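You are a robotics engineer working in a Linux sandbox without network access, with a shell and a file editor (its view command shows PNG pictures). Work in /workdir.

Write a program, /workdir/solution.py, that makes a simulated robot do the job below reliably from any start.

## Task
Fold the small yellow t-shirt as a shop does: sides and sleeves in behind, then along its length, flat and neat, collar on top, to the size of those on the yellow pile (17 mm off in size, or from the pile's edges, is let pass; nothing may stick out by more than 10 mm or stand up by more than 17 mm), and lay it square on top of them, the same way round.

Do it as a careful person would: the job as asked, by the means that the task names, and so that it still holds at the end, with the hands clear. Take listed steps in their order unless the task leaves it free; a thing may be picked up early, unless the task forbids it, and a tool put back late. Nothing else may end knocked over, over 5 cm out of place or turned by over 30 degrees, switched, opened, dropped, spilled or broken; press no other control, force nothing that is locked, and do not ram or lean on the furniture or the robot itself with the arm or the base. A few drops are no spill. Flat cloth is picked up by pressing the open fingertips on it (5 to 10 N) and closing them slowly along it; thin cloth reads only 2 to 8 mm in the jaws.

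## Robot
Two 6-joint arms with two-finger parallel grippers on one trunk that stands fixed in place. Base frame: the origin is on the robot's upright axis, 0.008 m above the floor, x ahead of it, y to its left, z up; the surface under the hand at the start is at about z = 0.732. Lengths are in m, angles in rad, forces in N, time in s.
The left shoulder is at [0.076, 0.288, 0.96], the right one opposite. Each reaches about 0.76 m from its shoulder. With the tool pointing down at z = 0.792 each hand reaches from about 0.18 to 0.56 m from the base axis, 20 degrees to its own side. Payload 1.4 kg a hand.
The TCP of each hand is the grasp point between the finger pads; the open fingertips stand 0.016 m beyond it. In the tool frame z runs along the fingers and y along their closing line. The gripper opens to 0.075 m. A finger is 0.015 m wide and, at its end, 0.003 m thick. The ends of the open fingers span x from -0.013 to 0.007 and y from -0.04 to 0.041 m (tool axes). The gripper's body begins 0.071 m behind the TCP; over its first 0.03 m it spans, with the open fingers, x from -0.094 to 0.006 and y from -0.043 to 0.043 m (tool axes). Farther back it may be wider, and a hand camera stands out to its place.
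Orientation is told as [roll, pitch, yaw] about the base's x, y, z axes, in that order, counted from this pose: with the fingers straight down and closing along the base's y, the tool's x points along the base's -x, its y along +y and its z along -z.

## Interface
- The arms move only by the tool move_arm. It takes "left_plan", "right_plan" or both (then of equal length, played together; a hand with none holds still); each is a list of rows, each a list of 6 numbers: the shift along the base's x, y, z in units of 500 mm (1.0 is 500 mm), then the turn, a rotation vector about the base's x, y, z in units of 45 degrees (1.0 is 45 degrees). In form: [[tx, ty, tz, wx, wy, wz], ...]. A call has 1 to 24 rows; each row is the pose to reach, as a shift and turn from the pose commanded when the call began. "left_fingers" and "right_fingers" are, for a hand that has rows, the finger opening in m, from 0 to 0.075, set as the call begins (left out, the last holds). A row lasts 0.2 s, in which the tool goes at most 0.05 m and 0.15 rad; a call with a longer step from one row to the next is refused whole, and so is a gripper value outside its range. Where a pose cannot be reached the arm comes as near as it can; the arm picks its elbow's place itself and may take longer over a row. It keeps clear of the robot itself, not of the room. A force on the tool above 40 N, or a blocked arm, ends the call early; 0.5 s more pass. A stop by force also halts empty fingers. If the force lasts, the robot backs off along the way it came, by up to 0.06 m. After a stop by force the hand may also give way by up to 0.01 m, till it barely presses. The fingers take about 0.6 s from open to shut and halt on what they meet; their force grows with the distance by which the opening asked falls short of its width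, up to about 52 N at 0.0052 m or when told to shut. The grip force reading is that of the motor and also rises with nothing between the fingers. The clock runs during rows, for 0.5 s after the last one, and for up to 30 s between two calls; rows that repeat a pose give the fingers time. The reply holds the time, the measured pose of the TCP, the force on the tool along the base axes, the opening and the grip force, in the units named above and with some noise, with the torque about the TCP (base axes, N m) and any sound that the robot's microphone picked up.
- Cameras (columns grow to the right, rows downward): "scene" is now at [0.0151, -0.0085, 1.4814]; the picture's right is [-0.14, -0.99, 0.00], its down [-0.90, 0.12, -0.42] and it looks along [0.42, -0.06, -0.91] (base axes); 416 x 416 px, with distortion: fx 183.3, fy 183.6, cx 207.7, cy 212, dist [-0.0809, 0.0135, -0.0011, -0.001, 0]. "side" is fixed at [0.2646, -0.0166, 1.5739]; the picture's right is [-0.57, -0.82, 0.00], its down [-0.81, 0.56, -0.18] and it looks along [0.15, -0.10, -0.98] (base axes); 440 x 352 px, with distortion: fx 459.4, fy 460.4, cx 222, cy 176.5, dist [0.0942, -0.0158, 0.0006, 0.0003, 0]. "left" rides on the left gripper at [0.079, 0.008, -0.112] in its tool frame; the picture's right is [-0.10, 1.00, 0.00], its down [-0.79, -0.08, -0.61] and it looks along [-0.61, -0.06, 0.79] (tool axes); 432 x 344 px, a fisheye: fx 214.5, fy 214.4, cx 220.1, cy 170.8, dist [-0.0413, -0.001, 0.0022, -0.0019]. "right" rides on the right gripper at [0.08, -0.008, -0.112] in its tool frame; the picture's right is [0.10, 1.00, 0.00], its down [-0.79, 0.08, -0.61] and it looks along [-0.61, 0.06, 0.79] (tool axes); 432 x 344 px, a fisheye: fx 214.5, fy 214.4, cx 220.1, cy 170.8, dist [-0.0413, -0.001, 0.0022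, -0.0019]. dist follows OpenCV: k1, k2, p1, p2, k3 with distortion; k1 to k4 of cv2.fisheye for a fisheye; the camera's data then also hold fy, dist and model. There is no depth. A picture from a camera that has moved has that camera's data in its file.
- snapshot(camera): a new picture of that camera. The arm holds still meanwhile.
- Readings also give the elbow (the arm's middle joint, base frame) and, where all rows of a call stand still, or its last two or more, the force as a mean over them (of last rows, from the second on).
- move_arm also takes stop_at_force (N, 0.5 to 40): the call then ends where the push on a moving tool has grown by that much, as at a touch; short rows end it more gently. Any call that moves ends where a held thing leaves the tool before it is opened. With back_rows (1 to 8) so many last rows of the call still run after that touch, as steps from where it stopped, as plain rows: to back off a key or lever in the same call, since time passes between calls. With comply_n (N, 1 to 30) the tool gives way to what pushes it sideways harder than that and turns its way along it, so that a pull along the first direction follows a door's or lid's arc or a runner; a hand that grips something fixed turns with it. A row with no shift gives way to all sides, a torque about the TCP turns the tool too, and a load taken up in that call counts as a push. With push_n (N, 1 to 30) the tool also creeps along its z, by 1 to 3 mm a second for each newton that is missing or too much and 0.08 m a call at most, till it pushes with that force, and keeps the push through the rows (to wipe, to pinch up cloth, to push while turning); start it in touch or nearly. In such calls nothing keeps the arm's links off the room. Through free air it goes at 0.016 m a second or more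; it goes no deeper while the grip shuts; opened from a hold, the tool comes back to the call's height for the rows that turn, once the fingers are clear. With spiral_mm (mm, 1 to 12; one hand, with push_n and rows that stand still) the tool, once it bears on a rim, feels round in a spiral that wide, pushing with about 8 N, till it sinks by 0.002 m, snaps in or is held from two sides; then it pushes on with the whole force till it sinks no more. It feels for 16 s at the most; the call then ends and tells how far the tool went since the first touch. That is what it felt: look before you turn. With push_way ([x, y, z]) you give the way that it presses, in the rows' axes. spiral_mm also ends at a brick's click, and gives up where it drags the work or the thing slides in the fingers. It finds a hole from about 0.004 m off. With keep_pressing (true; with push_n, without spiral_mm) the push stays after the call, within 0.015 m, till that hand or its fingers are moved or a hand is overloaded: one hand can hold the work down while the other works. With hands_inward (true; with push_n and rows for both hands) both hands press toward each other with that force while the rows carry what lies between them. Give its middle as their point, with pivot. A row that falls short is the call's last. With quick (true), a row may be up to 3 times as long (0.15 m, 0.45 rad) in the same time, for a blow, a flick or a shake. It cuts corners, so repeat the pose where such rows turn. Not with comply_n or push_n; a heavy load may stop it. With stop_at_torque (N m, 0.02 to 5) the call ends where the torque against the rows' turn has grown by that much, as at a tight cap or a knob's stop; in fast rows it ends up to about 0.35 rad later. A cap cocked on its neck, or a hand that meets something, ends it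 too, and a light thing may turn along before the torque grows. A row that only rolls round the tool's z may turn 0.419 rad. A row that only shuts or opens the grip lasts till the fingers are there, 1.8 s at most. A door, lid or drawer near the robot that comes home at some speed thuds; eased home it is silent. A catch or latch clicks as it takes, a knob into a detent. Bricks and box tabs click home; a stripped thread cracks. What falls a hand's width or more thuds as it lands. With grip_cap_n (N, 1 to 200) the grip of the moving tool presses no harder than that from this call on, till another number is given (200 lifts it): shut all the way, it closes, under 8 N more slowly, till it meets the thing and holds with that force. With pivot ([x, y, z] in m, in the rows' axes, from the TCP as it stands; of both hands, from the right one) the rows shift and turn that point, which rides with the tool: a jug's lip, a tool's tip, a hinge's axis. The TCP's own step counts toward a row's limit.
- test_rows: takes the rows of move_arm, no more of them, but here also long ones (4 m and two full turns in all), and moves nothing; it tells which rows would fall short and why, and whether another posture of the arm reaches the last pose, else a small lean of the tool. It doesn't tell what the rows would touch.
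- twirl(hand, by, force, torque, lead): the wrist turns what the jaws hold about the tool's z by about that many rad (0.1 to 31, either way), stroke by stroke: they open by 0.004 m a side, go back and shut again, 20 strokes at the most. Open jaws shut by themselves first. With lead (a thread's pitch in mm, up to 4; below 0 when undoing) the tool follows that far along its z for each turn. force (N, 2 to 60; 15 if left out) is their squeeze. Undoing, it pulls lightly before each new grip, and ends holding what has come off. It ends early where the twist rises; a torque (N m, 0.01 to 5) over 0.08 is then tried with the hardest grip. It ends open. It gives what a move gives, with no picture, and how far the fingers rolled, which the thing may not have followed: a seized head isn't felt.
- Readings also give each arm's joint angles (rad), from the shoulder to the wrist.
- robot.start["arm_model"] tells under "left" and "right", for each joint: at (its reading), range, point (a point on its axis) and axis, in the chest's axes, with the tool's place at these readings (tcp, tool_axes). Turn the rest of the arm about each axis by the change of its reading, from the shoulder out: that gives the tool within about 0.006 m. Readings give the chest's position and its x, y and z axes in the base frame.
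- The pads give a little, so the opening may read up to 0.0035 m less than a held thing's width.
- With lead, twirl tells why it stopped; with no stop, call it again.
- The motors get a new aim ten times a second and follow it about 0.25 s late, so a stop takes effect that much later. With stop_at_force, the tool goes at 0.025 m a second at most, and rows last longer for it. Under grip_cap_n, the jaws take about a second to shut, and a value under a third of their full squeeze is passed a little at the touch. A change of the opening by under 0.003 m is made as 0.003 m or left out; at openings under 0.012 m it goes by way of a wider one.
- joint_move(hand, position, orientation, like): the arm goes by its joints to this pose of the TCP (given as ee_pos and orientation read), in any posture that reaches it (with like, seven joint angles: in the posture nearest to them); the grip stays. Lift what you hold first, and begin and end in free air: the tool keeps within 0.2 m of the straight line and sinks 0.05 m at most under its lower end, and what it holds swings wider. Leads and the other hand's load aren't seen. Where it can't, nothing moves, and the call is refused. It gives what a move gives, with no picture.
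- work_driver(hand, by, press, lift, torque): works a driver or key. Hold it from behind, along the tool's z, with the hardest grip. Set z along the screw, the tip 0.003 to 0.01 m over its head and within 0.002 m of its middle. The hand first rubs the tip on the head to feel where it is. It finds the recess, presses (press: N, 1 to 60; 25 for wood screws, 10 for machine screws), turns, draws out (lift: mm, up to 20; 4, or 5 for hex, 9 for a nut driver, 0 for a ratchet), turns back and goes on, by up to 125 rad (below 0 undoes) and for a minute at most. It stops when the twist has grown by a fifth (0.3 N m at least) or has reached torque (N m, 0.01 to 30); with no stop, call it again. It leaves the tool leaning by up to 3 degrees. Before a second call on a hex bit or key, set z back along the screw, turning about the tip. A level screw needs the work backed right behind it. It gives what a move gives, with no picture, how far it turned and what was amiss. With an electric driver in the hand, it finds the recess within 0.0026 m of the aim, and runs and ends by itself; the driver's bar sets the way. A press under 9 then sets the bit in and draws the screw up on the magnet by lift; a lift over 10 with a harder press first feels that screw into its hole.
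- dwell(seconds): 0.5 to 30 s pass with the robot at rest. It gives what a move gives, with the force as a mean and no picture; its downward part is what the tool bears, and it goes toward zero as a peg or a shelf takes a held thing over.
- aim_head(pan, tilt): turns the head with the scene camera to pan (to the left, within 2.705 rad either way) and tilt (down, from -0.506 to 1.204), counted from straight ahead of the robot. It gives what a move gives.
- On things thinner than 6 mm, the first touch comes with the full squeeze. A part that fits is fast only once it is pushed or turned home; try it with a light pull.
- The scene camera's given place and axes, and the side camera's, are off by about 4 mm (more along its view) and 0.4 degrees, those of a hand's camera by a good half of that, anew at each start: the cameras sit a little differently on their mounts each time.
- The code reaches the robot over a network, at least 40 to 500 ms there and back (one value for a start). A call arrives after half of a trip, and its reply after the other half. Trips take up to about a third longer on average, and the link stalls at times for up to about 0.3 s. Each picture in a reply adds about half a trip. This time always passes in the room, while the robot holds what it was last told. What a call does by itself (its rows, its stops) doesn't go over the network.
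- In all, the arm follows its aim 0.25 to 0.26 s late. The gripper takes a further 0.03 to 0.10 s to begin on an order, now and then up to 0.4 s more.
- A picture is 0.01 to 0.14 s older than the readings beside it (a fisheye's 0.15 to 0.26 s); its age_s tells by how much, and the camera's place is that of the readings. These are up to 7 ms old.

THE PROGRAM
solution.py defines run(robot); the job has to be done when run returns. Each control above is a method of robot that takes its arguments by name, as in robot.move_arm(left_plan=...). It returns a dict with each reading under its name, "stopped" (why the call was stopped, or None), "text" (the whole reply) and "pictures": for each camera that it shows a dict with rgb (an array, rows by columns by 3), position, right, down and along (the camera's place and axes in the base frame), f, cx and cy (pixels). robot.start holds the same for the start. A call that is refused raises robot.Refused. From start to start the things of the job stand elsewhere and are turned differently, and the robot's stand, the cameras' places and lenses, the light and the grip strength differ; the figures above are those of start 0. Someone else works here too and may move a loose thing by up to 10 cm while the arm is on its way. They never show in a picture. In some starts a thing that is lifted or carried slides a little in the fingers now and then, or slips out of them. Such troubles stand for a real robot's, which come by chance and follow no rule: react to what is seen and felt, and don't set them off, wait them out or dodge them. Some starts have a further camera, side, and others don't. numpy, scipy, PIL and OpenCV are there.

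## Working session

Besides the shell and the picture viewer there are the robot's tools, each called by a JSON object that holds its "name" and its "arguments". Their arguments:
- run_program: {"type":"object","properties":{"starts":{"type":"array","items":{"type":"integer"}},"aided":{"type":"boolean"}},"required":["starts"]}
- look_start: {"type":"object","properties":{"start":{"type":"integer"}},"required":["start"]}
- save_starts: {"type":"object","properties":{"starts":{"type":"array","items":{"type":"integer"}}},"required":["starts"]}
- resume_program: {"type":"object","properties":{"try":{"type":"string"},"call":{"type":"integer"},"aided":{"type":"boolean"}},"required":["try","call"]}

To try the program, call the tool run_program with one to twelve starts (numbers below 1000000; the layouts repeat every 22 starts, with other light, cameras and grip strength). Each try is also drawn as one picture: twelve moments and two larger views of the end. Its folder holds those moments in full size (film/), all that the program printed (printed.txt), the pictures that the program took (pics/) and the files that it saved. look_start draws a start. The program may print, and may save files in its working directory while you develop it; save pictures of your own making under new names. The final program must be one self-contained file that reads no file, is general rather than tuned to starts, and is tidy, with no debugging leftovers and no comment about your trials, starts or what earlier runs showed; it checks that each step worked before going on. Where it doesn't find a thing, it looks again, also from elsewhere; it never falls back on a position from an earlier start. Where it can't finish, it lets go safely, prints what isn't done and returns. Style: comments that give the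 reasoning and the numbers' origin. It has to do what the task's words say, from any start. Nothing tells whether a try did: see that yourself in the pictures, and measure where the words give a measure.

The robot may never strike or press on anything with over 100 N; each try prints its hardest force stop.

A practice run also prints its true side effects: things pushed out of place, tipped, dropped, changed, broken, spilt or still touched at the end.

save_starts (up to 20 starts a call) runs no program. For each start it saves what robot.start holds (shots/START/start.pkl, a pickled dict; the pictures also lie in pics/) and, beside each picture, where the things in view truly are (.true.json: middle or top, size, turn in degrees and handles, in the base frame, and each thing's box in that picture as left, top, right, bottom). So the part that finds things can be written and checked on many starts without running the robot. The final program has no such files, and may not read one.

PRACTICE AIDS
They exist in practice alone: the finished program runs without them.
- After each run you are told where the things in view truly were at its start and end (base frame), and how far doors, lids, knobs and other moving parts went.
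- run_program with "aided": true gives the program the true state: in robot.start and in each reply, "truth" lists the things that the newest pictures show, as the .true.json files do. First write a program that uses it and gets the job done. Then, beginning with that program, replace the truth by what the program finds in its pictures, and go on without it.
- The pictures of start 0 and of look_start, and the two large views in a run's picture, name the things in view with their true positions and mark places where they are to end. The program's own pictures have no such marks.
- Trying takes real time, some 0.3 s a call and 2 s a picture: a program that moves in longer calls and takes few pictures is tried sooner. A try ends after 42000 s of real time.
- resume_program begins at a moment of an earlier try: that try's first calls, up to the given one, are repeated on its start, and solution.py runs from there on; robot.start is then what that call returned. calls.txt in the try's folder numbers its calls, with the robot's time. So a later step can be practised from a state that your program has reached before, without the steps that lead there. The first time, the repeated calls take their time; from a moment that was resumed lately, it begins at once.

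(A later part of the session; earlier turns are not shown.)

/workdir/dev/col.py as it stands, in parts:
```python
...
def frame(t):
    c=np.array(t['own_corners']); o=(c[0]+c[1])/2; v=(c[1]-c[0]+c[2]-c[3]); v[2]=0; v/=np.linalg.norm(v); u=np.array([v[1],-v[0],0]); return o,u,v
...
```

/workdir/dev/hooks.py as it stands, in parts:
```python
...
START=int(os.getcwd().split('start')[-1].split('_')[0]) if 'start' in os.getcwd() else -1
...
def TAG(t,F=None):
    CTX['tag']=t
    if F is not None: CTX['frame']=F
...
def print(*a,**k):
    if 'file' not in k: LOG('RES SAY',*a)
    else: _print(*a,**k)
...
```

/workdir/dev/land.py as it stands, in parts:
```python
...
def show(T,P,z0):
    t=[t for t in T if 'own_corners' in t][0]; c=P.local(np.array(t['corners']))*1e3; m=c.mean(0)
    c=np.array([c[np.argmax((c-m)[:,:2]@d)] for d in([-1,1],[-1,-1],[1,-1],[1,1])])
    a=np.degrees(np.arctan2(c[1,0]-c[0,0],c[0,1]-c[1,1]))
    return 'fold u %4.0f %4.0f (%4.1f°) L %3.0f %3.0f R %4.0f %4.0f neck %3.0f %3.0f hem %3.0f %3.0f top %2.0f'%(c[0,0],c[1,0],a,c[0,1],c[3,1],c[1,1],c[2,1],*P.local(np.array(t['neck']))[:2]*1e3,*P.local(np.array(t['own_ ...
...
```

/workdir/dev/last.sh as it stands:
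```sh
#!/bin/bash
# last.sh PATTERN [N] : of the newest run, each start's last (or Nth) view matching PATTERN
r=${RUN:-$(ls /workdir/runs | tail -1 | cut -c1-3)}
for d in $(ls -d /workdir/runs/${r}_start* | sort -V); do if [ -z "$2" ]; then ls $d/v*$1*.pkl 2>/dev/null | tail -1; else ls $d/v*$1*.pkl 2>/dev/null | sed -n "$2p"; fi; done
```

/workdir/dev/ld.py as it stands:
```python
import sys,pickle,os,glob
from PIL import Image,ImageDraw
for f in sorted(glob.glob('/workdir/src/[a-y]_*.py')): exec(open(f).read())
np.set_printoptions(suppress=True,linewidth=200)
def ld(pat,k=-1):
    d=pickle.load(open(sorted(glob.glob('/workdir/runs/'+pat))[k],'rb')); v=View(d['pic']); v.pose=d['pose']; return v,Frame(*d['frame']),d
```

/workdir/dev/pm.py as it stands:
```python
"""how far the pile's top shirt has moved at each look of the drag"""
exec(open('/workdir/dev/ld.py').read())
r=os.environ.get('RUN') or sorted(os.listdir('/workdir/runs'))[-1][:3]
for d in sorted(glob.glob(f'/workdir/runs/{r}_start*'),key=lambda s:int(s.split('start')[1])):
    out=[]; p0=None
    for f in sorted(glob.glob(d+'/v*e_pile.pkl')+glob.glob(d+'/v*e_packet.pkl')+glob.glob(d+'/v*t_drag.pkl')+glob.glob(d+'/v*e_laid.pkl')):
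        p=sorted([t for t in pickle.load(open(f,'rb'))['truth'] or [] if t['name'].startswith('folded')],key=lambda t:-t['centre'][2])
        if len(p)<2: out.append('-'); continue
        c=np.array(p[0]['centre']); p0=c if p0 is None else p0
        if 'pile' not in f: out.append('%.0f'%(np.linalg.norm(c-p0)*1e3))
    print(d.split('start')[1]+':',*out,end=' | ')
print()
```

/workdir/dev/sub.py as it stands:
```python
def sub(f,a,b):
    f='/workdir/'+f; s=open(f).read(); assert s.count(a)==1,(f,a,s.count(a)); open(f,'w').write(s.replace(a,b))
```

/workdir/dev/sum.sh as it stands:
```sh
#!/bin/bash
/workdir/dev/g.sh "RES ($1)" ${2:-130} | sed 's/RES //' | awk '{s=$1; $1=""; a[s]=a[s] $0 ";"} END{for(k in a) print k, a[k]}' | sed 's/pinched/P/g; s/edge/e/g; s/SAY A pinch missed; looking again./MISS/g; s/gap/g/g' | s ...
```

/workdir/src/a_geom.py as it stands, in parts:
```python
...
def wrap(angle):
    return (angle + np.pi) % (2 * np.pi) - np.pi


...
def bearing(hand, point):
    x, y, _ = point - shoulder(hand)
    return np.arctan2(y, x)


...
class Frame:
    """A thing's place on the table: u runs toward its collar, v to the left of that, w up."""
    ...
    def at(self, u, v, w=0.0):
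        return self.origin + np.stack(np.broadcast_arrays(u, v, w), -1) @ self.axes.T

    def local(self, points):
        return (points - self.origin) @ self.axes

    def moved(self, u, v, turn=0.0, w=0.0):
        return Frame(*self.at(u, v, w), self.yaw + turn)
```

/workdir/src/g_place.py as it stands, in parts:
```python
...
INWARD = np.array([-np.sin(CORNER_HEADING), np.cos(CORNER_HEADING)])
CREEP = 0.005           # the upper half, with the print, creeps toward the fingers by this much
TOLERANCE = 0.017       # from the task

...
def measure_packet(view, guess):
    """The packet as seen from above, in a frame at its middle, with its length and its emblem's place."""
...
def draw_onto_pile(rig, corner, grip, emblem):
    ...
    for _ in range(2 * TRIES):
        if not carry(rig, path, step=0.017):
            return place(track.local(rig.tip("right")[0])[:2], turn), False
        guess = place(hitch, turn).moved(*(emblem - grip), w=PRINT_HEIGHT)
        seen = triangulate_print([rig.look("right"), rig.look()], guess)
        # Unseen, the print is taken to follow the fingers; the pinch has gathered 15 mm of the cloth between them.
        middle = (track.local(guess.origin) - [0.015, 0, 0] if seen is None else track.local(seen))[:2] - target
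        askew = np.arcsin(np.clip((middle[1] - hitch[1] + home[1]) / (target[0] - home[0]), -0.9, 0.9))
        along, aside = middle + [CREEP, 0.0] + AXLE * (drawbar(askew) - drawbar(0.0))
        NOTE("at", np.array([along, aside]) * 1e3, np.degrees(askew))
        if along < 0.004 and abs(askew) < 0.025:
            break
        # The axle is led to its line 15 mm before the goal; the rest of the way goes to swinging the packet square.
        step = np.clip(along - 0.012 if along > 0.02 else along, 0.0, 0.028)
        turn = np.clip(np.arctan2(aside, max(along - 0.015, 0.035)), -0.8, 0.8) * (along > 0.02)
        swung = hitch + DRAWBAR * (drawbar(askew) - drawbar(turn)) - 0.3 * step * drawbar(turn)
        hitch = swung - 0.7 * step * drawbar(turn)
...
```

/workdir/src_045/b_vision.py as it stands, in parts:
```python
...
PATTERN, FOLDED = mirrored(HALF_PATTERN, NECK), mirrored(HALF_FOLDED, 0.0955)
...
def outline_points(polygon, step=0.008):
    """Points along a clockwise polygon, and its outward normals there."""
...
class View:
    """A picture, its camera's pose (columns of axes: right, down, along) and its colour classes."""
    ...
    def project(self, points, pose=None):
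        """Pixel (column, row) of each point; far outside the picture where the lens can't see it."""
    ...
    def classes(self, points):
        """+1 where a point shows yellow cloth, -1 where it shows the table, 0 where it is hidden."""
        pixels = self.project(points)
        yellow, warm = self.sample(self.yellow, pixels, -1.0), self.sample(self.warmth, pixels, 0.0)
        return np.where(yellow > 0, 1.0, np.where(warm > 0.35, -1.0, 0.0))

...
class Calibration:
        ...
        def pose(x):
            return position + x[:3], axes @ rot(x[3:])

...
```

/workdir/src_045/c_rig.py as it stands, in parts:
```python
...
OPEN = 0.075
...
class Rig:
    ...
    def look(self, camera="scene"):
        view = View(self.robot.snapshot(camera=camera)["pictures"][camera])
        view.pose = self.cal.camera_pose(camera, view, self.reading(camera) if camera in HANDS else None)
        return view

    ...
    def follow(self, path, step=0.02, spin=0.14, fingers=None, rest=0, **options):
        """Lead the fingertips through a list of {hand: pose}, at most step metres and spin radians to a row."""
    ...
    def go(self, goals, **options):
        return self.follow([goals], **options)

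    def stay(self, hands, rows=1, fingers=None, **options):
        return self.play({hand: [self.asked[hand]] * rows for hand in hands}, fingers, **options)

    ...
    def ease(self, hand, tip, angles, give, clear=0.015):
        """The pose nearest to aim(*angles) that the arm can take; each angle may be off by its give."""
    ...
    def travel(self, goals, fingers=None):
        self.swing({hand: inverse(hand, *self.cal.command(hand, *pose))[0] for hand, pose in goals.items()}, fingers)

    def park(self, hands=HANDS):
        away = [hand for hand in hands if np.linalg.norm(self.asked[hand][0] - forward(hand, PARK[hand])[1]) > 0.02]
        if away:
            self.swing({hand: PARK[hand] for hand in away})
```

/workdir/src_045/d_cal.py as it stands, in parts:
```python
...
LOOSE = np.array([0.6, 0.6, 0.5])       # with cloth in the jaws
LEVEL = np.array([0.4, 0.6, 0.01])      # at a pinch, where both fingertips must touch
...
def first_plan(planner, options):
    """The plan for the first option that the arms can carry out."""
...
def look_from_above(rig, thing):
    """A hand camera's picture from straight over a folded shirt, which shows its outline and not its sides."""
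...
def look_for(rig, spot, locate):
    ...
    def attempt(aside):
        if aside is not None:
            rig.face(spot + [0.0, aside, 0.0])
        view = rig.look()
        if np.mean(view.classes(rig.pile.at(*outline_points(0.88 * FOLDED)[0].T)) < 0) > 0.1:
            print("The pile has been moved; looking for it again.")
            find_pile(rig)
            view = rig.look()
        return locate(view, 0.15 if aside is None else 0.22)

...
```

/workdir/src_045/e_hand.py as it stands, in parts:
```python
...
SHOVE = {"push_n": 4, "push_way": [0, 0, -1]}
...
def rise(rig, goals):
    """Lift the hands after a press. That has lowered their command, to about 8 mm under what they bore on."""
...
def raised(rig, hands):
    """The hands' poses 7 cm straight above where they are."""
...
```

View /tmp/a.png

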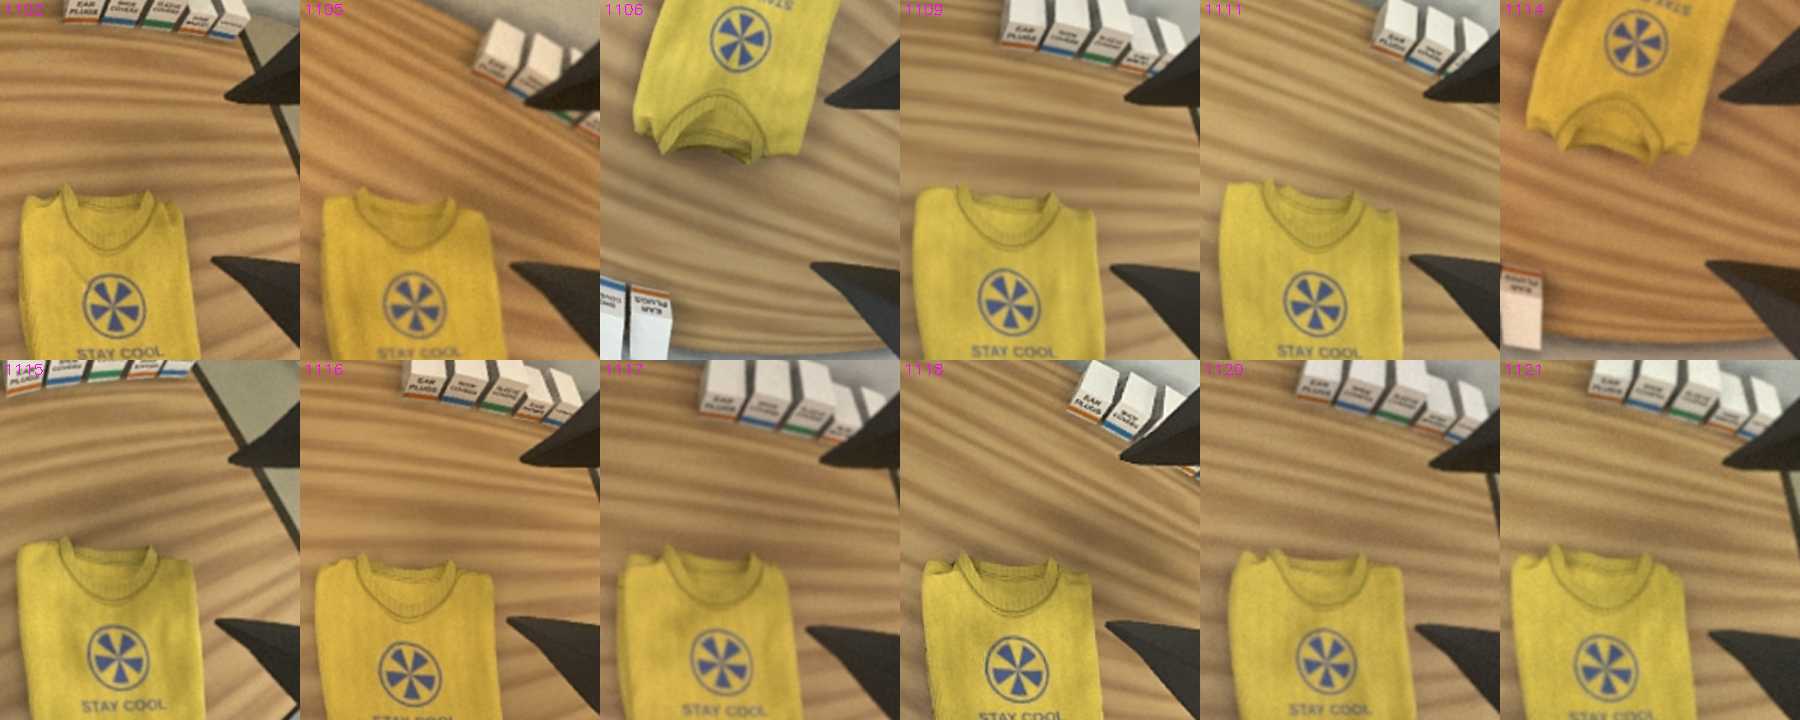

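View /tmp/b.png

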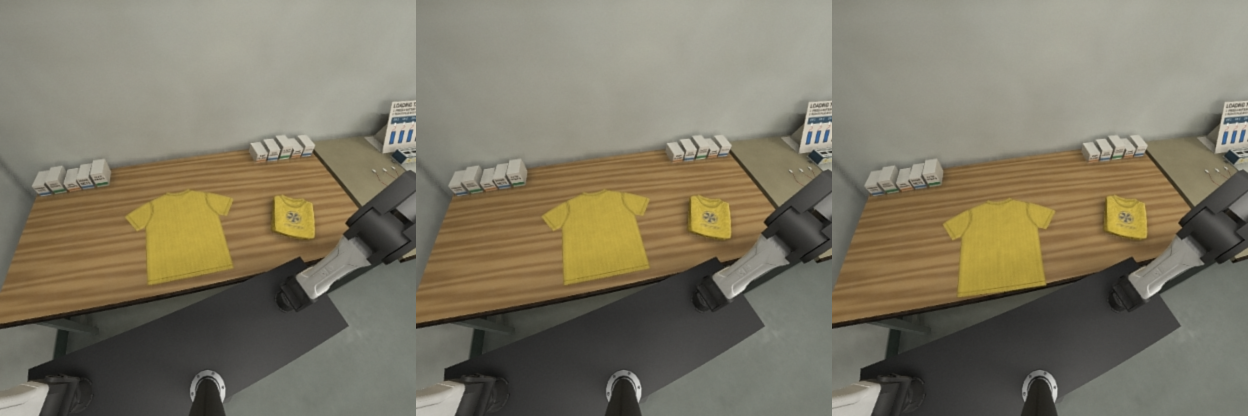

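```bash
cd /workdir; cat > dev/bias.py <<'E'
exec(open('/workdir/dev/ld.py').read())
NOTE=TAG=lambda *a:None
def top(T):
    p=sorted([t for t in T or [] if t['name'].startswith('folded')],key=lambda t:-t['centre'][2])
    return Frame(p[0]['centre'][0],p[0]['centre'][1],p[0]['foot_top_z'][1],wrap(np.radians(p[0]['yaw']+90))) if len(p)==2 else None
A=[]
for r in sys.argv[1:]:
  for d in sorted(glob.glob(f'/workdir/runs/{r}_start*'),key=lambda s:int(s.split('start')[1])):
    n=d.split('runs/')[1]
    if not glob.glob(d+'/v*t_laid.pkl'): continue
    v,F,D=ld(n+'/v*t_laid.pkl'); P=F.moved(0.22,0); T=top(ld(n+'/v*t_pile2.pkl')[2]['truth']); v.warmth[:]=1
    pk=measure_packet(v,P); t=[t for t in D['truth'] if 'own_corners' in t][0]; c=pk.frame.local(np.array(t['corners'])); c=np.array([c[np.argmax(c[:,:2]@e)] for e in([-1,1],[-1,-1],[1,-1],[1,1])])
    a=np.r_[T.local(P.origin)*1e3,np.degrees(P.yaw-T.yaw),P.local(pk.frame.origin)[:2]*1e3,np.degrees(pk.frame.yaw-P.yaw),c[:2,0].mean()*1e3+pk.length*500,pk.frame.local(np.array(t['neck']))[0]*1e3-pk.length*500,c[2:,1].mean()*1e3,(c[3,1]-c[2,1]-pk.widths[1])*1e3,P.local(v.pose[0])*1e3]
    fr=[max(np.mean(ld(f.split('runs/')[1])[0].classes(P.at(*outline_points(s*FOLDED)[0].T,h))<0) for f in glob.glob(d+'/v*e_turn.pkl')+glob.glob(d+'/v*e_strip.pkl')) for s,h in((.88,0),(.8,-.01),(.75,-.01))]
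    A.append(a); print(n,' '.join('%5.1f'%x for x in a),np.round(fr,2))
print('pile-true uvw yaw | packet-pile uv yaw | true-seen fold neck v width | cam'); print(np.mean(A,0).round(1)); print(np.std(A,0).round(1))
E
python3 dev/bias.py 044 | cut -c1-200
```

```text
044_start0   2.6   0.2  -4.0   0.4   4.5   3.6   2.2  -5.0  -7.9   3.2 -12.5 -21.1  47.2 333.4 [0.04 0.03 0.05]
044_start1   1.8   1.0  -2.5   0.2  -1.8   5.1   0.5  -2.0  -6.3  -4.3 -10.0 -16.2  54.4 334.1 [0. 0. 0.]
044_start3   0.8   3.1  -3.9   0.6   4.3   1.7  -0.3   1.5 -11.0  -1.1 -10.5 -17.0  60.5 329.8 [0.03 0.   0.  ]
044_start4   2.0   2.2  -2.9   0.2   0.8   1.8   0.4  -0.7  -5.6   2.9 -17.5 -19.2  57.4 338.9 [0.04 0.03 0.05]
044_start6   4.8  -5.3  -1.0   0.6  -6.3  -2.8  -1.6  -4.8 -16.7   4.2  -4.1  -3.1 -54.6 339.8 [0.05 0.03 0.03]
044_start7  -2.2   0.4  -3.5   0.2   0.8   1.5   2.8   3.2  -2.2  -2.8  -9.9 -14.5  54.3 332.0 [0.03 0.02 0.02]
044_start8   2.7   2.2  -0.7   0.6   3.2  -1.1  -0.0  -2.4  -9.9   5.7 -17.0 -23.3  56.5 328.7 [0.03 0.03 0.26]
044_start10  -1.2  -0.5   0.4   0.4  -0.6   1.4   3.5  -0.2  -5.9   2.4  -5.4 -16.9  61.4 337.2 [0.04 0.02 0.  ]
044_start12   0.0   1.4   1.5  -0.0   1.6   0.7   0.8  -0.6  -5.0   4.2  -6.3 -17.3  58.4 336.8 [0.01 0.03 0.03]
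044_start13   1.8   6.6  -2.6  -0.2  -0.8  -3.2  -3.8   1.0  -9.7  -3.7  -8.7 -14.4  58.0 336.3 [0.01 0.02 0.02]
044_start14   3.4  -2.9   1.2   0.4  -5.8   1.1  -1.5  -0.2  -9.5  12.3 -20.2  -0.3 -64.1 341.5 [0.08 0.02 0.02]
044_start19   3.0   5.5  -1.5   0.0   2.2   3.4   1.1  -3.1 -10.4   3.8  -9.4 -20.7  53.4 333.1 [0.03 0.02 0.03]
pile-true uvw yaw | packet-pile uv yaw | true-seen fold neck v width | cam
[  1.6   1.2  -1.6   0.3   0.2   1.1   0.3  -1.1  -8.3   2.2 -11.  -15.3  36.9 335.1]
[ 1.9  3.1  1.8  0.3  3.3  2.4  1.9  2.4  3.6  4.5  4.8  6.6 43.2  3.8]
```

```bash
cd /workdir; python3 - <<'E'
exec(open('dev/sub.py').read())
sub('src/d_cal.py','''        if np.mean(view.classes(rig.pile.at(*outline_points(0.88 * FOLDED)[0].T)) < 0) > 0.1:
''','''        # Between the pile's rim and its print, no table should show.
        if np.mean(view.classes(rig.pile.at(*outline_points(0.82 * FOLDED)[0].T, -0.006)) < 0) > 0.2:
''')
sub('src/g_place.py','''CREEP = 0.005           # the upper half, with the print, creeps toward the fingers by this much
''','''# The upper half, with the print, creeps toward the fingers and to their right, ahead of the packet's outline.
CREEP = np.array([0.007, 0.003])
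''')
sub('src/g_place.py','middle + [CREEP, 0.0] +','middle + CREEP +')
E
cat > dev/pat.py <<'E'
def ST(rig,name):
    TAG(name,rig.pile); r=rig.robot.snapshot(camera='scene')['truth']; t=[t for t in r if 'own_corners' in t][0]
    p=sorted([t for t in r if t['name'].startswith('folded')],key=lambda t:-t['centre'][2])
    NOTE('st',name,(t['top_z']-rig.pile.origin[2])*1e3,*([rig.pile.local(np.array(x))[...,:2]*1e3 for x in [t['centre'],t['neck'],t['own_corners'][:2]]+[q['centre'] for q in p]] if name in('0','p','n') else []))
def after(rig):
    TAG('laid'); rig.look(); ST(rig,'0'); P=rig.pile
    def pose(u,v,h,w,give=LEVEL): return {'right':rig.ease('right',P.at(u,v,w),(P.yaw+h,0,0),give)}
    for k,(u,v,hs) in enumerate([(-0.075,0.045,[0]),(-0.03,0.06,[-1.57,1.57,0]),(0.05,0.06,[-1.57,1.57,0]),(-0.075,-0.045,[0]),(0.02,-0.06,[-1.57,1.57,0])]):
        try: o,d=first_plan(lambda h:(pose(u,v,h,0.08,LOOSE),pose(u,v,h,0.018)),hs)
        except Trouble: continue
        rig.travel(o,fingers=0.05); rig.go(d); rig.stay(d,4,**SHOVE); rise(rig,o); ST(rig,'k%d'%k)
    rig.park(); rig.robot.dwell(seconds=3); ST(rig,'p'); TAG('patted',P.moved(-0.22,0)); look_from_above(rig,P)
    dv=[-1,1][START%2]*0.016; h=bearing('right',P.origin)-P.yaw
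    o,d=pose(0,0,h,0.08,LOOSE),pose(0,0,h,0.018); rig.travel(o,fingers=OPEN); rig.go(d); rig.stay(d,5,**SHOVE); rig.follow([pose(0,dv,h,0.018)],step=0.006,rest=1,**SHOVE); rise(rig,raised(rig,d)); rig.park()
    ST(rig,'n'); TAG('nudged',P.moved(-0.22,0)); look_from_above(rig,P)
E
cat > dev/v.py <<'E'
VAR={}
E
dev/mk.sh dev/v.py dev/pat.py
```

```text
(no output)
```

{"name": "run_program", "arguments": {"starts": [1,2,4,7,9,11,16,17,20,21], "aided": true}}

```text
start 1: the program ran to its end; ended at 390 s after 197 calls; force stops 0; side effects: none; picture: runs/046_start1/film.png
truly, at the start (base frame, m): small yellow t-shirt middle [0.501, 0.154, 0.733], its own corners (two of the hem, then the upper outer ends) [[0.296, -0.044, 0.733], [0.248, 0.285, 0.733], [0.578, 0.42, 0.734], [0.651, -0.079, 0.734]], the middle of its top edge [0.702, 0.183, 0.733], 100% lying open; folded yellow t-shirt middle [0.5, -0.231, 0.762], turned -101.0 degrees; folded yellow t-shirt middle [0.508, -0.226, 0.741], turned -104.0 degrees
truly, at the end (base frame, m): small yellow t-shirt middle [0.494, -0.234, 0.785], its own corners (two of the hem, then the upper outer ends) [[0.591, -0.231, 0.781], [0.573, -0.273, 0.78], [0.487, -0.228, 0.778], [0.525, -0.275, 0.786]], the middle of its top edge [0.602, -0.261, 0.774], 27% lying open

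start 2: the program ran to its end; ended at 309 s after 170 calls; force stops 0; side effects: none; picture: runs/046_start2/film.png
truly, at the start (base frame, m): small yellow t-shirt middle [0.496, 0.045, 0.738], its own corners (two of the hem, then the upper outer ends) [[0.252, -0.105, 0.738], [0.276, 0.227, 0.738], [0.628, 0.288, 0.739], [0.592, -0.215, 0.739]], the middle of its top edge [0.698, 0.03, 0.737], 100% lying open; folded yellow t-shirt middle [0.414, -0.427, 0.767], turned -99.0 degrees; folded yellow t-shirt middle [0.424, -0.427, 0.746], turned -101.0 degrees
truly, at the end (base frame, m): small yellow t-shirt middle [0.406, -0.426, 0.789], its own corners (two of the hem, then the upper outer ends) [[0.499, -0.425, 0.785], [0.49, -0.462, 0.784], [0.439, -0.389, 0.786], [0.438, -0.466, 0.79]], the middle of its top edge [0.514, -0.448, 0.779], 27% lying open; folded yellow t-shirt middle [0.414, -0.427, 0.767], turned -99.0 degrees; folded yellow t-shirt middle [0.424, -0.427, 0.746], turned -101.0 degrees

start 4: the program ran to its end; ended at 280 s after 158 calls; force stops 0; side effects: none; picture: runs/046_start4/film.png
truly, at the start (base frame, m): small yellow t-shirt middle [0.431, -0.02, 0.745], its own corners (two of the hem, then the upper outer ends) [[0.196, -0.182, 0.744], [0.203, 0.151, 0.744], [0.55, 0.229, 0.744], [0.54, -0.275, 0.745]], the middle of its top edge [0.634, -0.025, 0.744], 100% lying open; folded yellow t-shirt middle [0.369, -0.49, 0.773], turned -87.0 degrees; folded yellow t-shirt middle [0.381, -0.483, 0.752], turned -90.0 degrees
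truly, at the end (base frame, m): small yellow t-shirt middle [0.361, -0.491, 0.795], its own corners (two of the hem, then the upper outer ends) [[0.441, -0.444, 0.79], [0.445, -0.52, 0.79], [0.386, -0.464, 0.789], [0.414, -0.519, 0.804]], the middle of its top edge [0.469, -0.483, 0.785], 29% lying open; folded yellow t-shirt middle [0.369, -0.491, 0.773], turned -87.0 degrees; folded yellow t-shirt middle [0.381, -0.483, 0.752], turned -90.0 degrees

start 7: the program ran to its end; ended at 324 s after 184 calls; force stops 0; side effects: none; picture: runs/046_start7/film.png
truly, at the start (base frame, m): small yellow t-shirt middle [0.46, 0.137, 0.745], its own corners (two of the hem, then the upper outer ends) [[0.234, -0.038, 0.745], [0.221, 0.295, 0.745], [0.564, 0.394, 0.746], [0.584, -0.11, 0.746]], the middle of its top edge [0.662, 0.145, 0.745], 100% lying open; folded yellow t-shirt middle [0.431, -0.325, 0.774], turned -55.0 degrees; folded yellow t-shirt middle [0.437, -0.315, 0.753], turned -57.0 degrees
truly, at the end (base frame, m): small yellow t-shirt middle [0.424, -0.33, 0.797], its own corners (two of the hem, then the upper outer ends) [[0.475, -0.237, 0.79], [0.521, -0.31, 0.79], [0.416, -0.285, 0.796], [0.478, -0.344, 0.802]], the middle of its top edge [0.509, -0.267, 0.791], 26% lying open

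start 9: the program ran to its end; ended at 275 s after 154 calls; force stops 0; side effects: none; picture: runs/046_start9/film.png
truly, at the start (base frame, m): small yellow t-shirt middle [0.408, 0.053, 0.738], its own corners (two of the hem, then the upper outer ends) [[0.171, -0.105, 0.737], [0.183, 0.227, 0.737], [0.532, 0.301, 0.738], [0.513, -0.203, 0.738]], the middle of its top edge [0.611, 0.045, 0.737], 100% lying open; folded yellow t-shirt middle [0.388, -0.402, 0.766], turned -98.0 degrees; folded yellow t-shirt middle [0.398, -0.404, 0.745], turned -101.0 degrees
truly, at the end (base frame, m): small yellow t-shirt middle [0.381, -0.402, 0.788], its own corners (two of the hem, then the upper outer ends) [[0.474, -0.416, 0.784], [0.457, -0.459, 0.782], [0.417, -0.373, 0.785], [0.421, -0.437, 0.791]], the middle of its top edge [0.485, -0.421, 0.781], 28% lying open; folded yellow t-shirt middle [0.388, -0.402, 0.766], turned -98.0 degrees; folded yellow t-shirt middle [0.398, -0.404, 0.745], turned -101.0 degrees

start 11: the program ran to its end; ended at 232 s after 155 calls; force stops 0; side effects: none; picture: runs/046_start11/film.png
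truly, at the start (base frame, m): small yellow t-shirt middle [0.441, -0.026, 0.735], its own corners (two of the hem, then the upper outer ends) [[0.208, -0.191, 0.735], [0.211, 0.142, 0.735], [0.558, 0.225, 0.736], [0.554, -0.279, 0.736]], the middle of its top edge [0.644, -0.028, 0.735], 100% lying open; folded yellow t-shirt middle [0.302, -0.443, 0.764], turned -85.0 degrees; folded yellow t-shirt middle [0.314, -0.433, 0.743], turned -88.0 degrees
truly, at the end (base frame, m): small yellow t-shirt middle [0.295, -0.445, 0.787], its own corners (two of the hem, then the upper outer ends) [[0.385, -0.413, 0.781], [0.38, -0.485, 0.78], [0.324, -0.402, 0.783], [0.342, -0.471, 0.79]], the middle of its top edge [0.405, -0.438, 0.778], 27% lying open; folded yellow t-shirt middle [0.301, -0.443, 0.764], turned -85.0 degrees; folded yellow t-shirt middle [0.314, -0.433, 0.743], turned -88.0 degrees

start 16: the program ran to its end; ended at 254 s after 154 calls; force stops 0; side effects: none; picture: runs/046_start16/film.png
truly, at the start (base frame, m): small yellow t-shirt middle [0.437, 0.082, 0.738], its own corners (two of the hem, then the upper outer ends) [[0.175, -0.031, 0.738], [0.246, 0.295, 0.738], [0.603, 0.304, 0.739], [0.495, -0.189, 0.739]], the middle of its top edge [0.635, 0.039, 0.737], 100% lying open; folded yellow t-shirt middle [0.365, -0.341, 0.767], turned -96.0 degrees; folded yellow t-shirt middle [0.375, -0.345, 0.746], turned -99.0 degrees
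truly, at the end (base frame, m): small yellow t-shirt middle [0.361, -0.34, 0.79], its own corners (two of the hem, then the upper outer ends) [[0.451, -0.296, 0.782], [0.437, -0.386, 0.782], [0.375, -0.318, 0.782], [0.404, -0.386, 0.798]], the middle of its top edge [0.469, -0.359, 0.78], 27% lying open; folded yellow t-shirt middle [0.365, -0.341, 0.767], turned -96.0 degrees; folded yellow t-shirt middle [0.375, -0.345, 0.746], turned -99.0 degrees

start 17: the program ran to its end; ended at 407 s after 188 calls; force stops 0; side effects: none; picture: runs/046_start17/film.png
truly, at the start (base frame, m): small yellow t-shirt middle [0.464, 0.092, 0.744], its own corners (two of the hem, then the upper outer ends) [[0.219, -0.055, 0.743], [0.247, 0.277, 0.743], [0.6, 0.333, 0.744], [0.557, -0.17, 0.744]], the middle of its top edge [0.666, 0.074, 0.743], 100% lying open; folded yellow t-shirt middle [0.488, -0.368, 0.772], turned -89.0 degrees; folded yellow t-shirt middle [0.498, -0.367, 0.751], turned -91.0 degrees
truly, at the end (base frame, m): small yellow t-shirt middle [0.482, -0.364, 0.795], its own corners (two of the hem, then the upper outer ends) [[0.563, -0.309, 0.788], [0.567, -0.395, 0.788], [0.484, -0.341, 0.788], [0.528, -0.414, 0.799]], the middle of its top edge [0.592, -0.37, 0.784], 27% lying open

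start 20: the program ran to its end; ended at 364 s after 175 calls; force stops 0; side effects: none; picture: runs/046_start20/film.png
truly, at the start (base frame, m): small yellow t-shirt middle [0.46, 0.221, 0.74], its own corners (two of the hem, then the upper outer ends) [[0.242, 0.037, 0.739], [0.217, 0.369, 0.739], [0.555, 0.482, 0.74], [0.594, -0.021, 0.74]], the middle of its top edge [0.662, 0.237, 0.739], 100% lying open; folded yellow t-shirt middle [0.497, -0.31, 0.768], turned -80.0 degrees; folded yellow t-shirt middle [0.507, -0.305, 0.747], turned -83.0 degrees
truly, at the end (base frame, m): small yellow t-shirt middle [0.49, -0.313, 0.791], its own corners (two of the hem, then the upper outer ends) [[0.57, -0.261, 0.785], [0.577, -0.331, 0.783], [0.491, -0.303, 0.783], [0.544, -0.347, 0.794]], the middle of its top edge [0.598, -0.302, 0.78], 27% lying open

start 21: the program ran to its end; ended at 319 s after 174 calls; force stops 0; side effects: none; picture: runs/046_start21/film.png
truly, at the start (base frame, m): small yellow t-shirt middle [0.482, 0.057, 0.733], its own corners (two of the hem, then the upper outer ends) [[0.211, -0.032, 0.733], [0.311, 0.286, 0.733], [0.667, 0.264, 0.734], [0.516, -0.218, 0.734]], the middle of its top edge [0.675, -0.004, 0.733], 100% lying open; folded yellow t-shirt middle [0.343, -0.442, 0.762], turned -98.0 degrees; folded yellow t-shirt middle [0.353, -0.441, 0.741], turned -101.0 degrees
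truly, at the end (base frame, m): small yellow t-shirt middle [0.337, -0.438, 0.785], its own corners (two of the hem, then the upper outer ends) [[0.425, -0.419, 0.778], [0.407, -0.502, 0.778], [0.346, -0.414, 0.783], [0.377, -0.479, 0.787]], the middle of its top edge [0.444, -0.447, 0.774], 26% lying open; folded yellow t-shirt middle [0.343, -0.442, 0.762], turned -98.0 degrees; folded yellow t-shirt middle [0.353, -0.441, 0.741], turned -101.0 degrees
```

```bash
cd /workdir; python3 dev/land.py | cut -c1-300; python3 dev/pm.py | cut -c1-400; dev/sum.sh 'FAIL|st ' 200 | cut -c1-500;  dev/sum.sh 'at |SAY [^TD]' 200 | cut -c1-300; python3 dev/bias.py 046 | cut -c1-110; W=170 python3 dev/top.py $(dev/last.sh t_laid) / $(dev/last.sh t_patted) / $(dev/last.sh t_nudged)
```

```text
   1 fold u  -98 -103 (-1.8°) L  78  89 R  -84  -93 neck 106 -10 hem  89  80 top 36 gap 7.7 pile [0 0] 0
   2 fold u -103 -107 (-1.4°) L  87  80 R  -74  -85 neck 103  -3 hem  85  80 top 36 gap 6.6 pile [0 0] 0
   4 fold u -113 -100 ( 4.4°) L  90 106 R  -89  -89 neck 100   6 hem  74  74 top 32 gap 6.3 pile [ 0 -1] 0
   7 fold u -105 -103 ( 0.7°) L  83  84 R  -78  -92 neck  98   1 hem  87  82 top 39 gap 6.4 pile [0 0] 0
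   9 fold u  -93 -105 (-4.2°) L  92  96 R  -78 -101 neck  98  -8 hem  87  77 top 34 gap 6.4 pile [0 0] 0
  11 fold u -101 -100 ( 0.6°) L  81  86 R  -83  -93 neck 104  -5 hem  86  75 top 38 gap 7.0 pile [-1  0] 0
  16 fold u -104  -97 ( 2.3°) L  90 100 R  -81  -90 neck 105  -2 hem  81  76 top 32 gap 5.5 pile [0 0] 0
  17 fold u  -98 -106 (-2.7°) L  91  87 R  -77  -82 neck 104  -4 hem  76  79 top 32 gap 7.4 pile [0 0] 0
  20 fold u -110 -101 ( 3.0°) L  80  89 R  -84  -94 neck 102  -4 hem  81  75 top 32 gap 6.6 pile [0 0] 0
  21 fold u -109 -104 ( 1.9°) L  84  96 R  -75  -80 neck 101   6 hem  78  72 top 31 gap 6.9 pile [0 0] 0
1: - - 0 0 0 0 0 0 0 - | 2: 0 0 0 0 0 0 0 0 | 4: 0 0 1 1 1 1 1 1 1 | 7: - - 0 0 0 0 0 0 0 - | 9: 0 0 0 0 0 0 0 0 0 | 11: 0 0 0 0 1 1 1 1 1 | 16: 0 0 0 0 0 0 0 0 0 | 17: - - 0 0 0 0 0 0 0 - | 20: - - 0 0 0 0 0 0 0 - | 21: 0 0 0 0 0 0 0 0 0 | 
1  st 0 38 [-7 -6] [104 -11] [88 16 78 -28]; st k0 38; st k1 38; st k2 32; st k3 32; st k4 32; st p 32 [-7 -6] [105 -11] [88 16 78 -28]; st n 32 [-7 -5] [104 -11] [88 16 78 -28];
2  st 0 38 [-9 -1] [101 -5] [83 13 78 -24] [-2 -2] [8 0]; st k0 37; st k1 36; st k2 37; st k3 36; st k4 36; st p 36 [-10 -1] [101 -4] [83 13 78 -24] [-2 -2] [8 0]; st n 37 [-10 -2] [100 -8] [82 13 78 -25] [-2 -2] [8 0];
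4  FAIL <run_path>.Trouble: that is more than is let pass | run:1492 inspect:1472; st 0 35 [-10 -2] [98 2] [72 40 72 -35] [-2 -3] [10 4]; st k0 35; st k1 36; st k2 35; st k3 35; st k4 35; st p 35 [-10 -2] [98 2] [72 40 72 -36] [-2 -3] [10 4]; st n 36 [-10 -3] [98 -1] [72 40 72 -36] [-2 -3] [10 4];
7  st 0 43 [-6 -1] [100 0] [89 46 84 -40]; st k0 43; st k1 43; st k2 37; st k3 37; st k4 37; st p 37 [-6 -1] [100 0] [89 46 84 -40]; st n 38 [-7 -1] [99 2] [89 46 84 -40];
9  st 0 36 [-9 -4] [96 -10] [85 -4 75 -48] [-2 -1] [8 -2]; st k0 35; st k1 34; st k2 34; st k3 34; st k4 34; st p 34 [-10 -5] [96 -10] [85 -4 74 -48] [-2 -1] [8 -2]; st n 34 [-9 -2] [96 -7] [85 -3 74 -48] [-2 -1] [8 -2];
11  st 0 41 [-6 -4] [103 -7] [85 21 74 -51] [-1 -1] [13 8]; st k0 38; st k1 38; st k2 38; st k3 36; st k4 36; st p 36 [-6 -4] [103 -7] [85 21 74 -51] [-1 -1] [13 8]; st n 38 [-7 -3] [103 -6] [85 21 74 -50] [-1 -1] [13 8];
16  st 0 36 [-6 -2] [102 -8] [78 49 73 -42] [-3 -5] [8 -8]; st k0 36; st k1 36; st k2 36; st k3 36; st k4 36; st p 36 [-6 -2] [103 -8] [78 49 73 -42] [-3 -5] [8 -8]; st n 36 [-7 -5] [103 -13] [78 48 74 -43] [-3 -5] [8 -8];
17  st 0 35 [-7 1] [103 -7] [75 54 77 -32]; st k0 35; st k1 35; st k2 34; st k3 34; st k4 34; st p 34 [-7 1] [103 -7] [75 54 77 -32]; st n 34 [-7 2] [103 -7] [75 54 77 -32];
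20  st 0 34 [-9 -4] [100 -8] [78 32 73 -38]; st k0 33; st k1 33; st k2 33; st k3 32; st k4 32; st p 32 [-9 -4] [100 -8] [78 32 73 -38]; st n 31 [-10 -6] [98 -14] [78 31 73 -39];
21  st 0 33 [-7 -2] [100 3] [77 30 71 -54] [-1 -3] [9 -1]; st k0 33; st k1 33; st k2 33; st k3 33; st k4 33; st p 33 [-7 -2] [100 3] [77 30 71 -54] [-1 -3] [9 -1]; st n 34 [-8 0] [100 6] [77 31 71 -54] [-1 -3] [9 -1];
1  at [96 62] 26.7; at [67 52] 40; at [49 27] 43; at [32 7] 37; at [10 -6] 8.2; at [-2 -7] -0.4;
2  at [102 13] 11.3; at [77 -4] 5.0; at [46 -3] -3.9; at [18 -1] -4.6; at [0 -1] 0.2;
4  at [103 33] 17.1; at [78 17] 18.9; at [52 3] 13.5; at [22 -1] 4.0; at [12 -2] -2.3; at [-1 3] 1.1; SAY Not done: laying the shirt square on the pile (that is more than is let pass).;
7  at [103 26] 16.5; at [78 9] 13.7; at [51 0] 6.5; at [21 2] 0.6; at [11 3] 3.6; at [0 1] -0.5;
9  at [101 25] 15.2; at [76 6] 13.0; at [49 -1] 4.6; at [21 -1] -1.6; at [11 0] -1.6; at [-1 1] 0.3;
11  at [104 24] 15.8; at [79 6] 11.9; at [50 2] 4.9; at [20 0] 2.6; at [12 -1] -0.6; at [0 0] 0.4;
16  at [97 41] 20.5; at [72 23] 24.9; at [48 7] 20.7; at [22 -1] 11.3; at [11 -1] -0.9; at [2 2] 0.8;
17  at [99 50] 22.2; at [69 30] 28.9; at [47 13] 27.7; at [27 -1] 19.2; at [10 1] -1.0; at [0 3] 0.5;
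20  at [95 47] 21.2; at [68 30] 29.7; at [45 10] 27.9; at [22 3] 16.6; at [11 1] 4.6; at [0 6] 1.1;
21  at [100 37] 19.9; at [76 19] 21.3; at [52 4] 15.6; at [23 2] 6.0; at [12 0] 2.4; at [0 1] 0.3;
046_start1   1.7   0.8  -2.5   0.2   3.2  -6.2  -1.6   1.7  -5.8   5.3  -7.6 -15.8  55.1 333.8 [0. 0. 0.]
046_start2   1.9   1.8  -1.8   0.4   1.6  -4.0  -2.3  -0.5  -8.9   2.9 -22.7 -14.0  58.9 334.1 [0. 0. 0.]
046_start4   2.1   2.1  -2.6   0.2   0.7  -1.8   2.4  -1.6 -10.0   2.8  -6.4 -18.8  57.1 338.3 [0.04 0.03 0.02
046_start7  -2.1   0.8  -3.7   0.2   1.9  -4.3   0.3   1.4  -7.0  -1.2 -11.1 -14.8  53.9 332.3 [0.03 0.02 0.03
046_start9   2.4   1.5  -1.7  -0.1   1.1  -6.0  -1.4   2.7 -10.6   4.2  -3.6 -20.8  58.5 337.2 [0.03 0.   0.03
046_start11  -0.1   1.2  -2.5   0.2   3.2  -6.3  -0.2   1.3  -6.2   1.5 -17.7 -17.0  55.6 331.3 [0.03 0.03 0.0
046_start16   2.6   5.4  -3.9   0.2   5.2  -0.3   1.4  -2.6  -8.8  -2.9  -2.8 -16.8  53.0 335.5 [0. 0. 0.]
046_start17   1.3   2.6  -2.5   0.6   3.7   0.3  -0.4   0.5  -9.1  -0.5 -16.7 -15.0  54.5 329.8 [0.01 0.03 0.0
046_start20   2.3   4.1  -2.5   0.2   1.7  -3.2   1.5  -3.0  -8.8  -6.6  -2.4 -15.8  53.4 337.0 [0.05 0.06 0.0
046_start21   1.1   3.2  -2.5  -0.0   3.1  -1.0   1.8  -2.8 -10.4   2.8 -17.7 -16.0  58.6 334.2 [0. 0. 0.]
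pile-true uvw yaw | packet-pile uv yaw | true-seen fold neck v width | cam
[  1.3   2.3  -2.6   0.2   2.5  -3.3   0.2  -0.3  -8.6   0.9 -10.9 -16.5  55.9 334.4]
[1.4 1.4 0.7 0.2 1.3 2.4 1.5 2.  1.6 3.4 7.  1.9 2.1 2.6]
```

View /tmp/a.png

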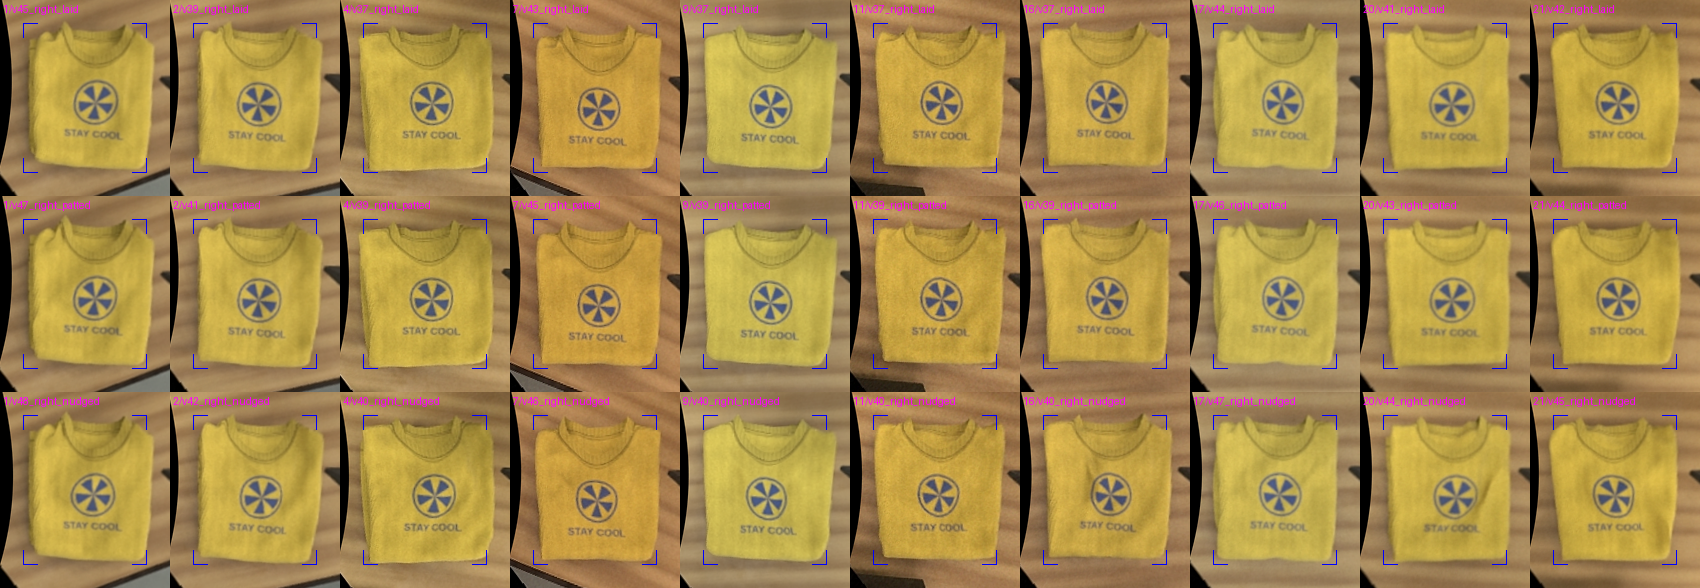

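```bash
cd /workdir; cat > dev/psize.py <<'E'
exec(open('/workdir/dev/ld.py').read())
import json
ims=[]
for s in sorted(os.listdir('shots'),key=int):
    st=pickle.load(open(f'shots/{s}/start.pkl','rb'))
    if 'side' not in st['pictures']: continue
    T=json.load(open(glob.glob(f'shots/{s}/pics/*side.true.json')[0])); T=T if isinstance(T,list) else T['things']
    p=sorted([t for t in T if t['name'].startswith('folded')],key=lambda t:-t['centre'][2])
    if len(p)<2: continue
    v=View(st['pictures']['side']); P=Frame(*p[0]['centre'],wrap(np.radians(p[0]['yaw']+90)))
    px=v.project(P.at(*(1.15*FOLDED).T)); ok=((px>0)&(px<[440,352])).all(1).mean()
    print(s,ok,P.local(v.pose[0]).round(2))
    if ok<0.9: continue
    g=0.15-np.arange(300)*0.001; uv=v.project(P.at(g[:,None],g)).astype(np.float32); a=cv2.remap(st['pictures']['side']['rgb'],uv[...,0],uv[...,1],2)
    cv2.rectangle(a,(56,36),(244,264),(0,0,255)); cv2.polylines(a,[np.int32((0.15-FOLDED[:,::-1])*1e3)],True,(255,0,0)); ims.append(a)
# hand views from above, drawn at the top shirt's mid-height
row=[]
for s in (2,4,9,11,16,21):
    v,F,d=ld(f'046_start{s}/v*t_pile2.pkl'); p=sorted([t for t in d['truth'] if t['name'].startswith('folded')],key=lambda t:-t['centre'][2]); P=Frame(*p[0]['centre'],wrap(np.radians(p[0]['yaw']+90)))
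    g=0.15-np.arange(300)*0.001; uv=v.project(P.at(g[:,None],g)).astype(np.float32); a=cv2.remap(d['pic']['rgb'],uv[...,0],uv[...,1],2)
    cv2.rectangle(a,(56,36),(244,264),(0,0,255)); cv2.polylines(a,[np.int32((0.15-FOLDED[:,::-1])*1e3)],True,(255,0,0)); row.append(a)
ims=(ims+[row[0]*0]*6)[:6]
Image.fromarray(np.vstack([np.hstack(ims),np.hstack(row)])).save('/tmp/a.png')
E
python3 dev/psize.py | tr '\n' ';' | cut -c1-900
```

```text
0 0.5882352941176471 [-0.3   0.4   0.81];1 0.35294117647058826 [-0.19  0.26  0.81];2 0.29411764705882354 [-0.37  0.27  0.77];3 1.0 [-0.17  0.37  1.16];4 0.11764705882352941 [-0.17  0.31  0.78];5 0.058823529411764705 [-0.15  0.37  0.78];7 0.29411764705882354 [-0.02  0.42  0.8 ];8 0.11764705882352941 [-0.14  0.37  0.8 ];9 0.4117647058823529 [-0.29  0.37  0.79];10 0.8235294117647058 [-0.2   0.53  0.78];11 0.5882352941176471 [-0.19  0.33  0.8 ];12 0.17647058823529413 [0.08 0.34 0.83];13 0.17647058823529413 [-0.39  0.17  0.81];14 0.47058823529411764 [-0.16  0.43  0.81];15 0.0 [-0.03  0.29  0.76];16 0.5882352941176471 [-0.2   0.4   0.81];17 0.5882352941176471 [-0.33  0.42  0.79];18 0.8235294117647058 [-0.34  0.5   1.09];20 0.35294117647058826 [-0.28  0.42  0.8 ];21 0.11764705882352941 [-0.14  0.41  0.82];22 0.23529411764705882 [-0.28  0.44  0.81];23 0.9411764705882353 [-0.41  0.33  0.78];26 0.
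```

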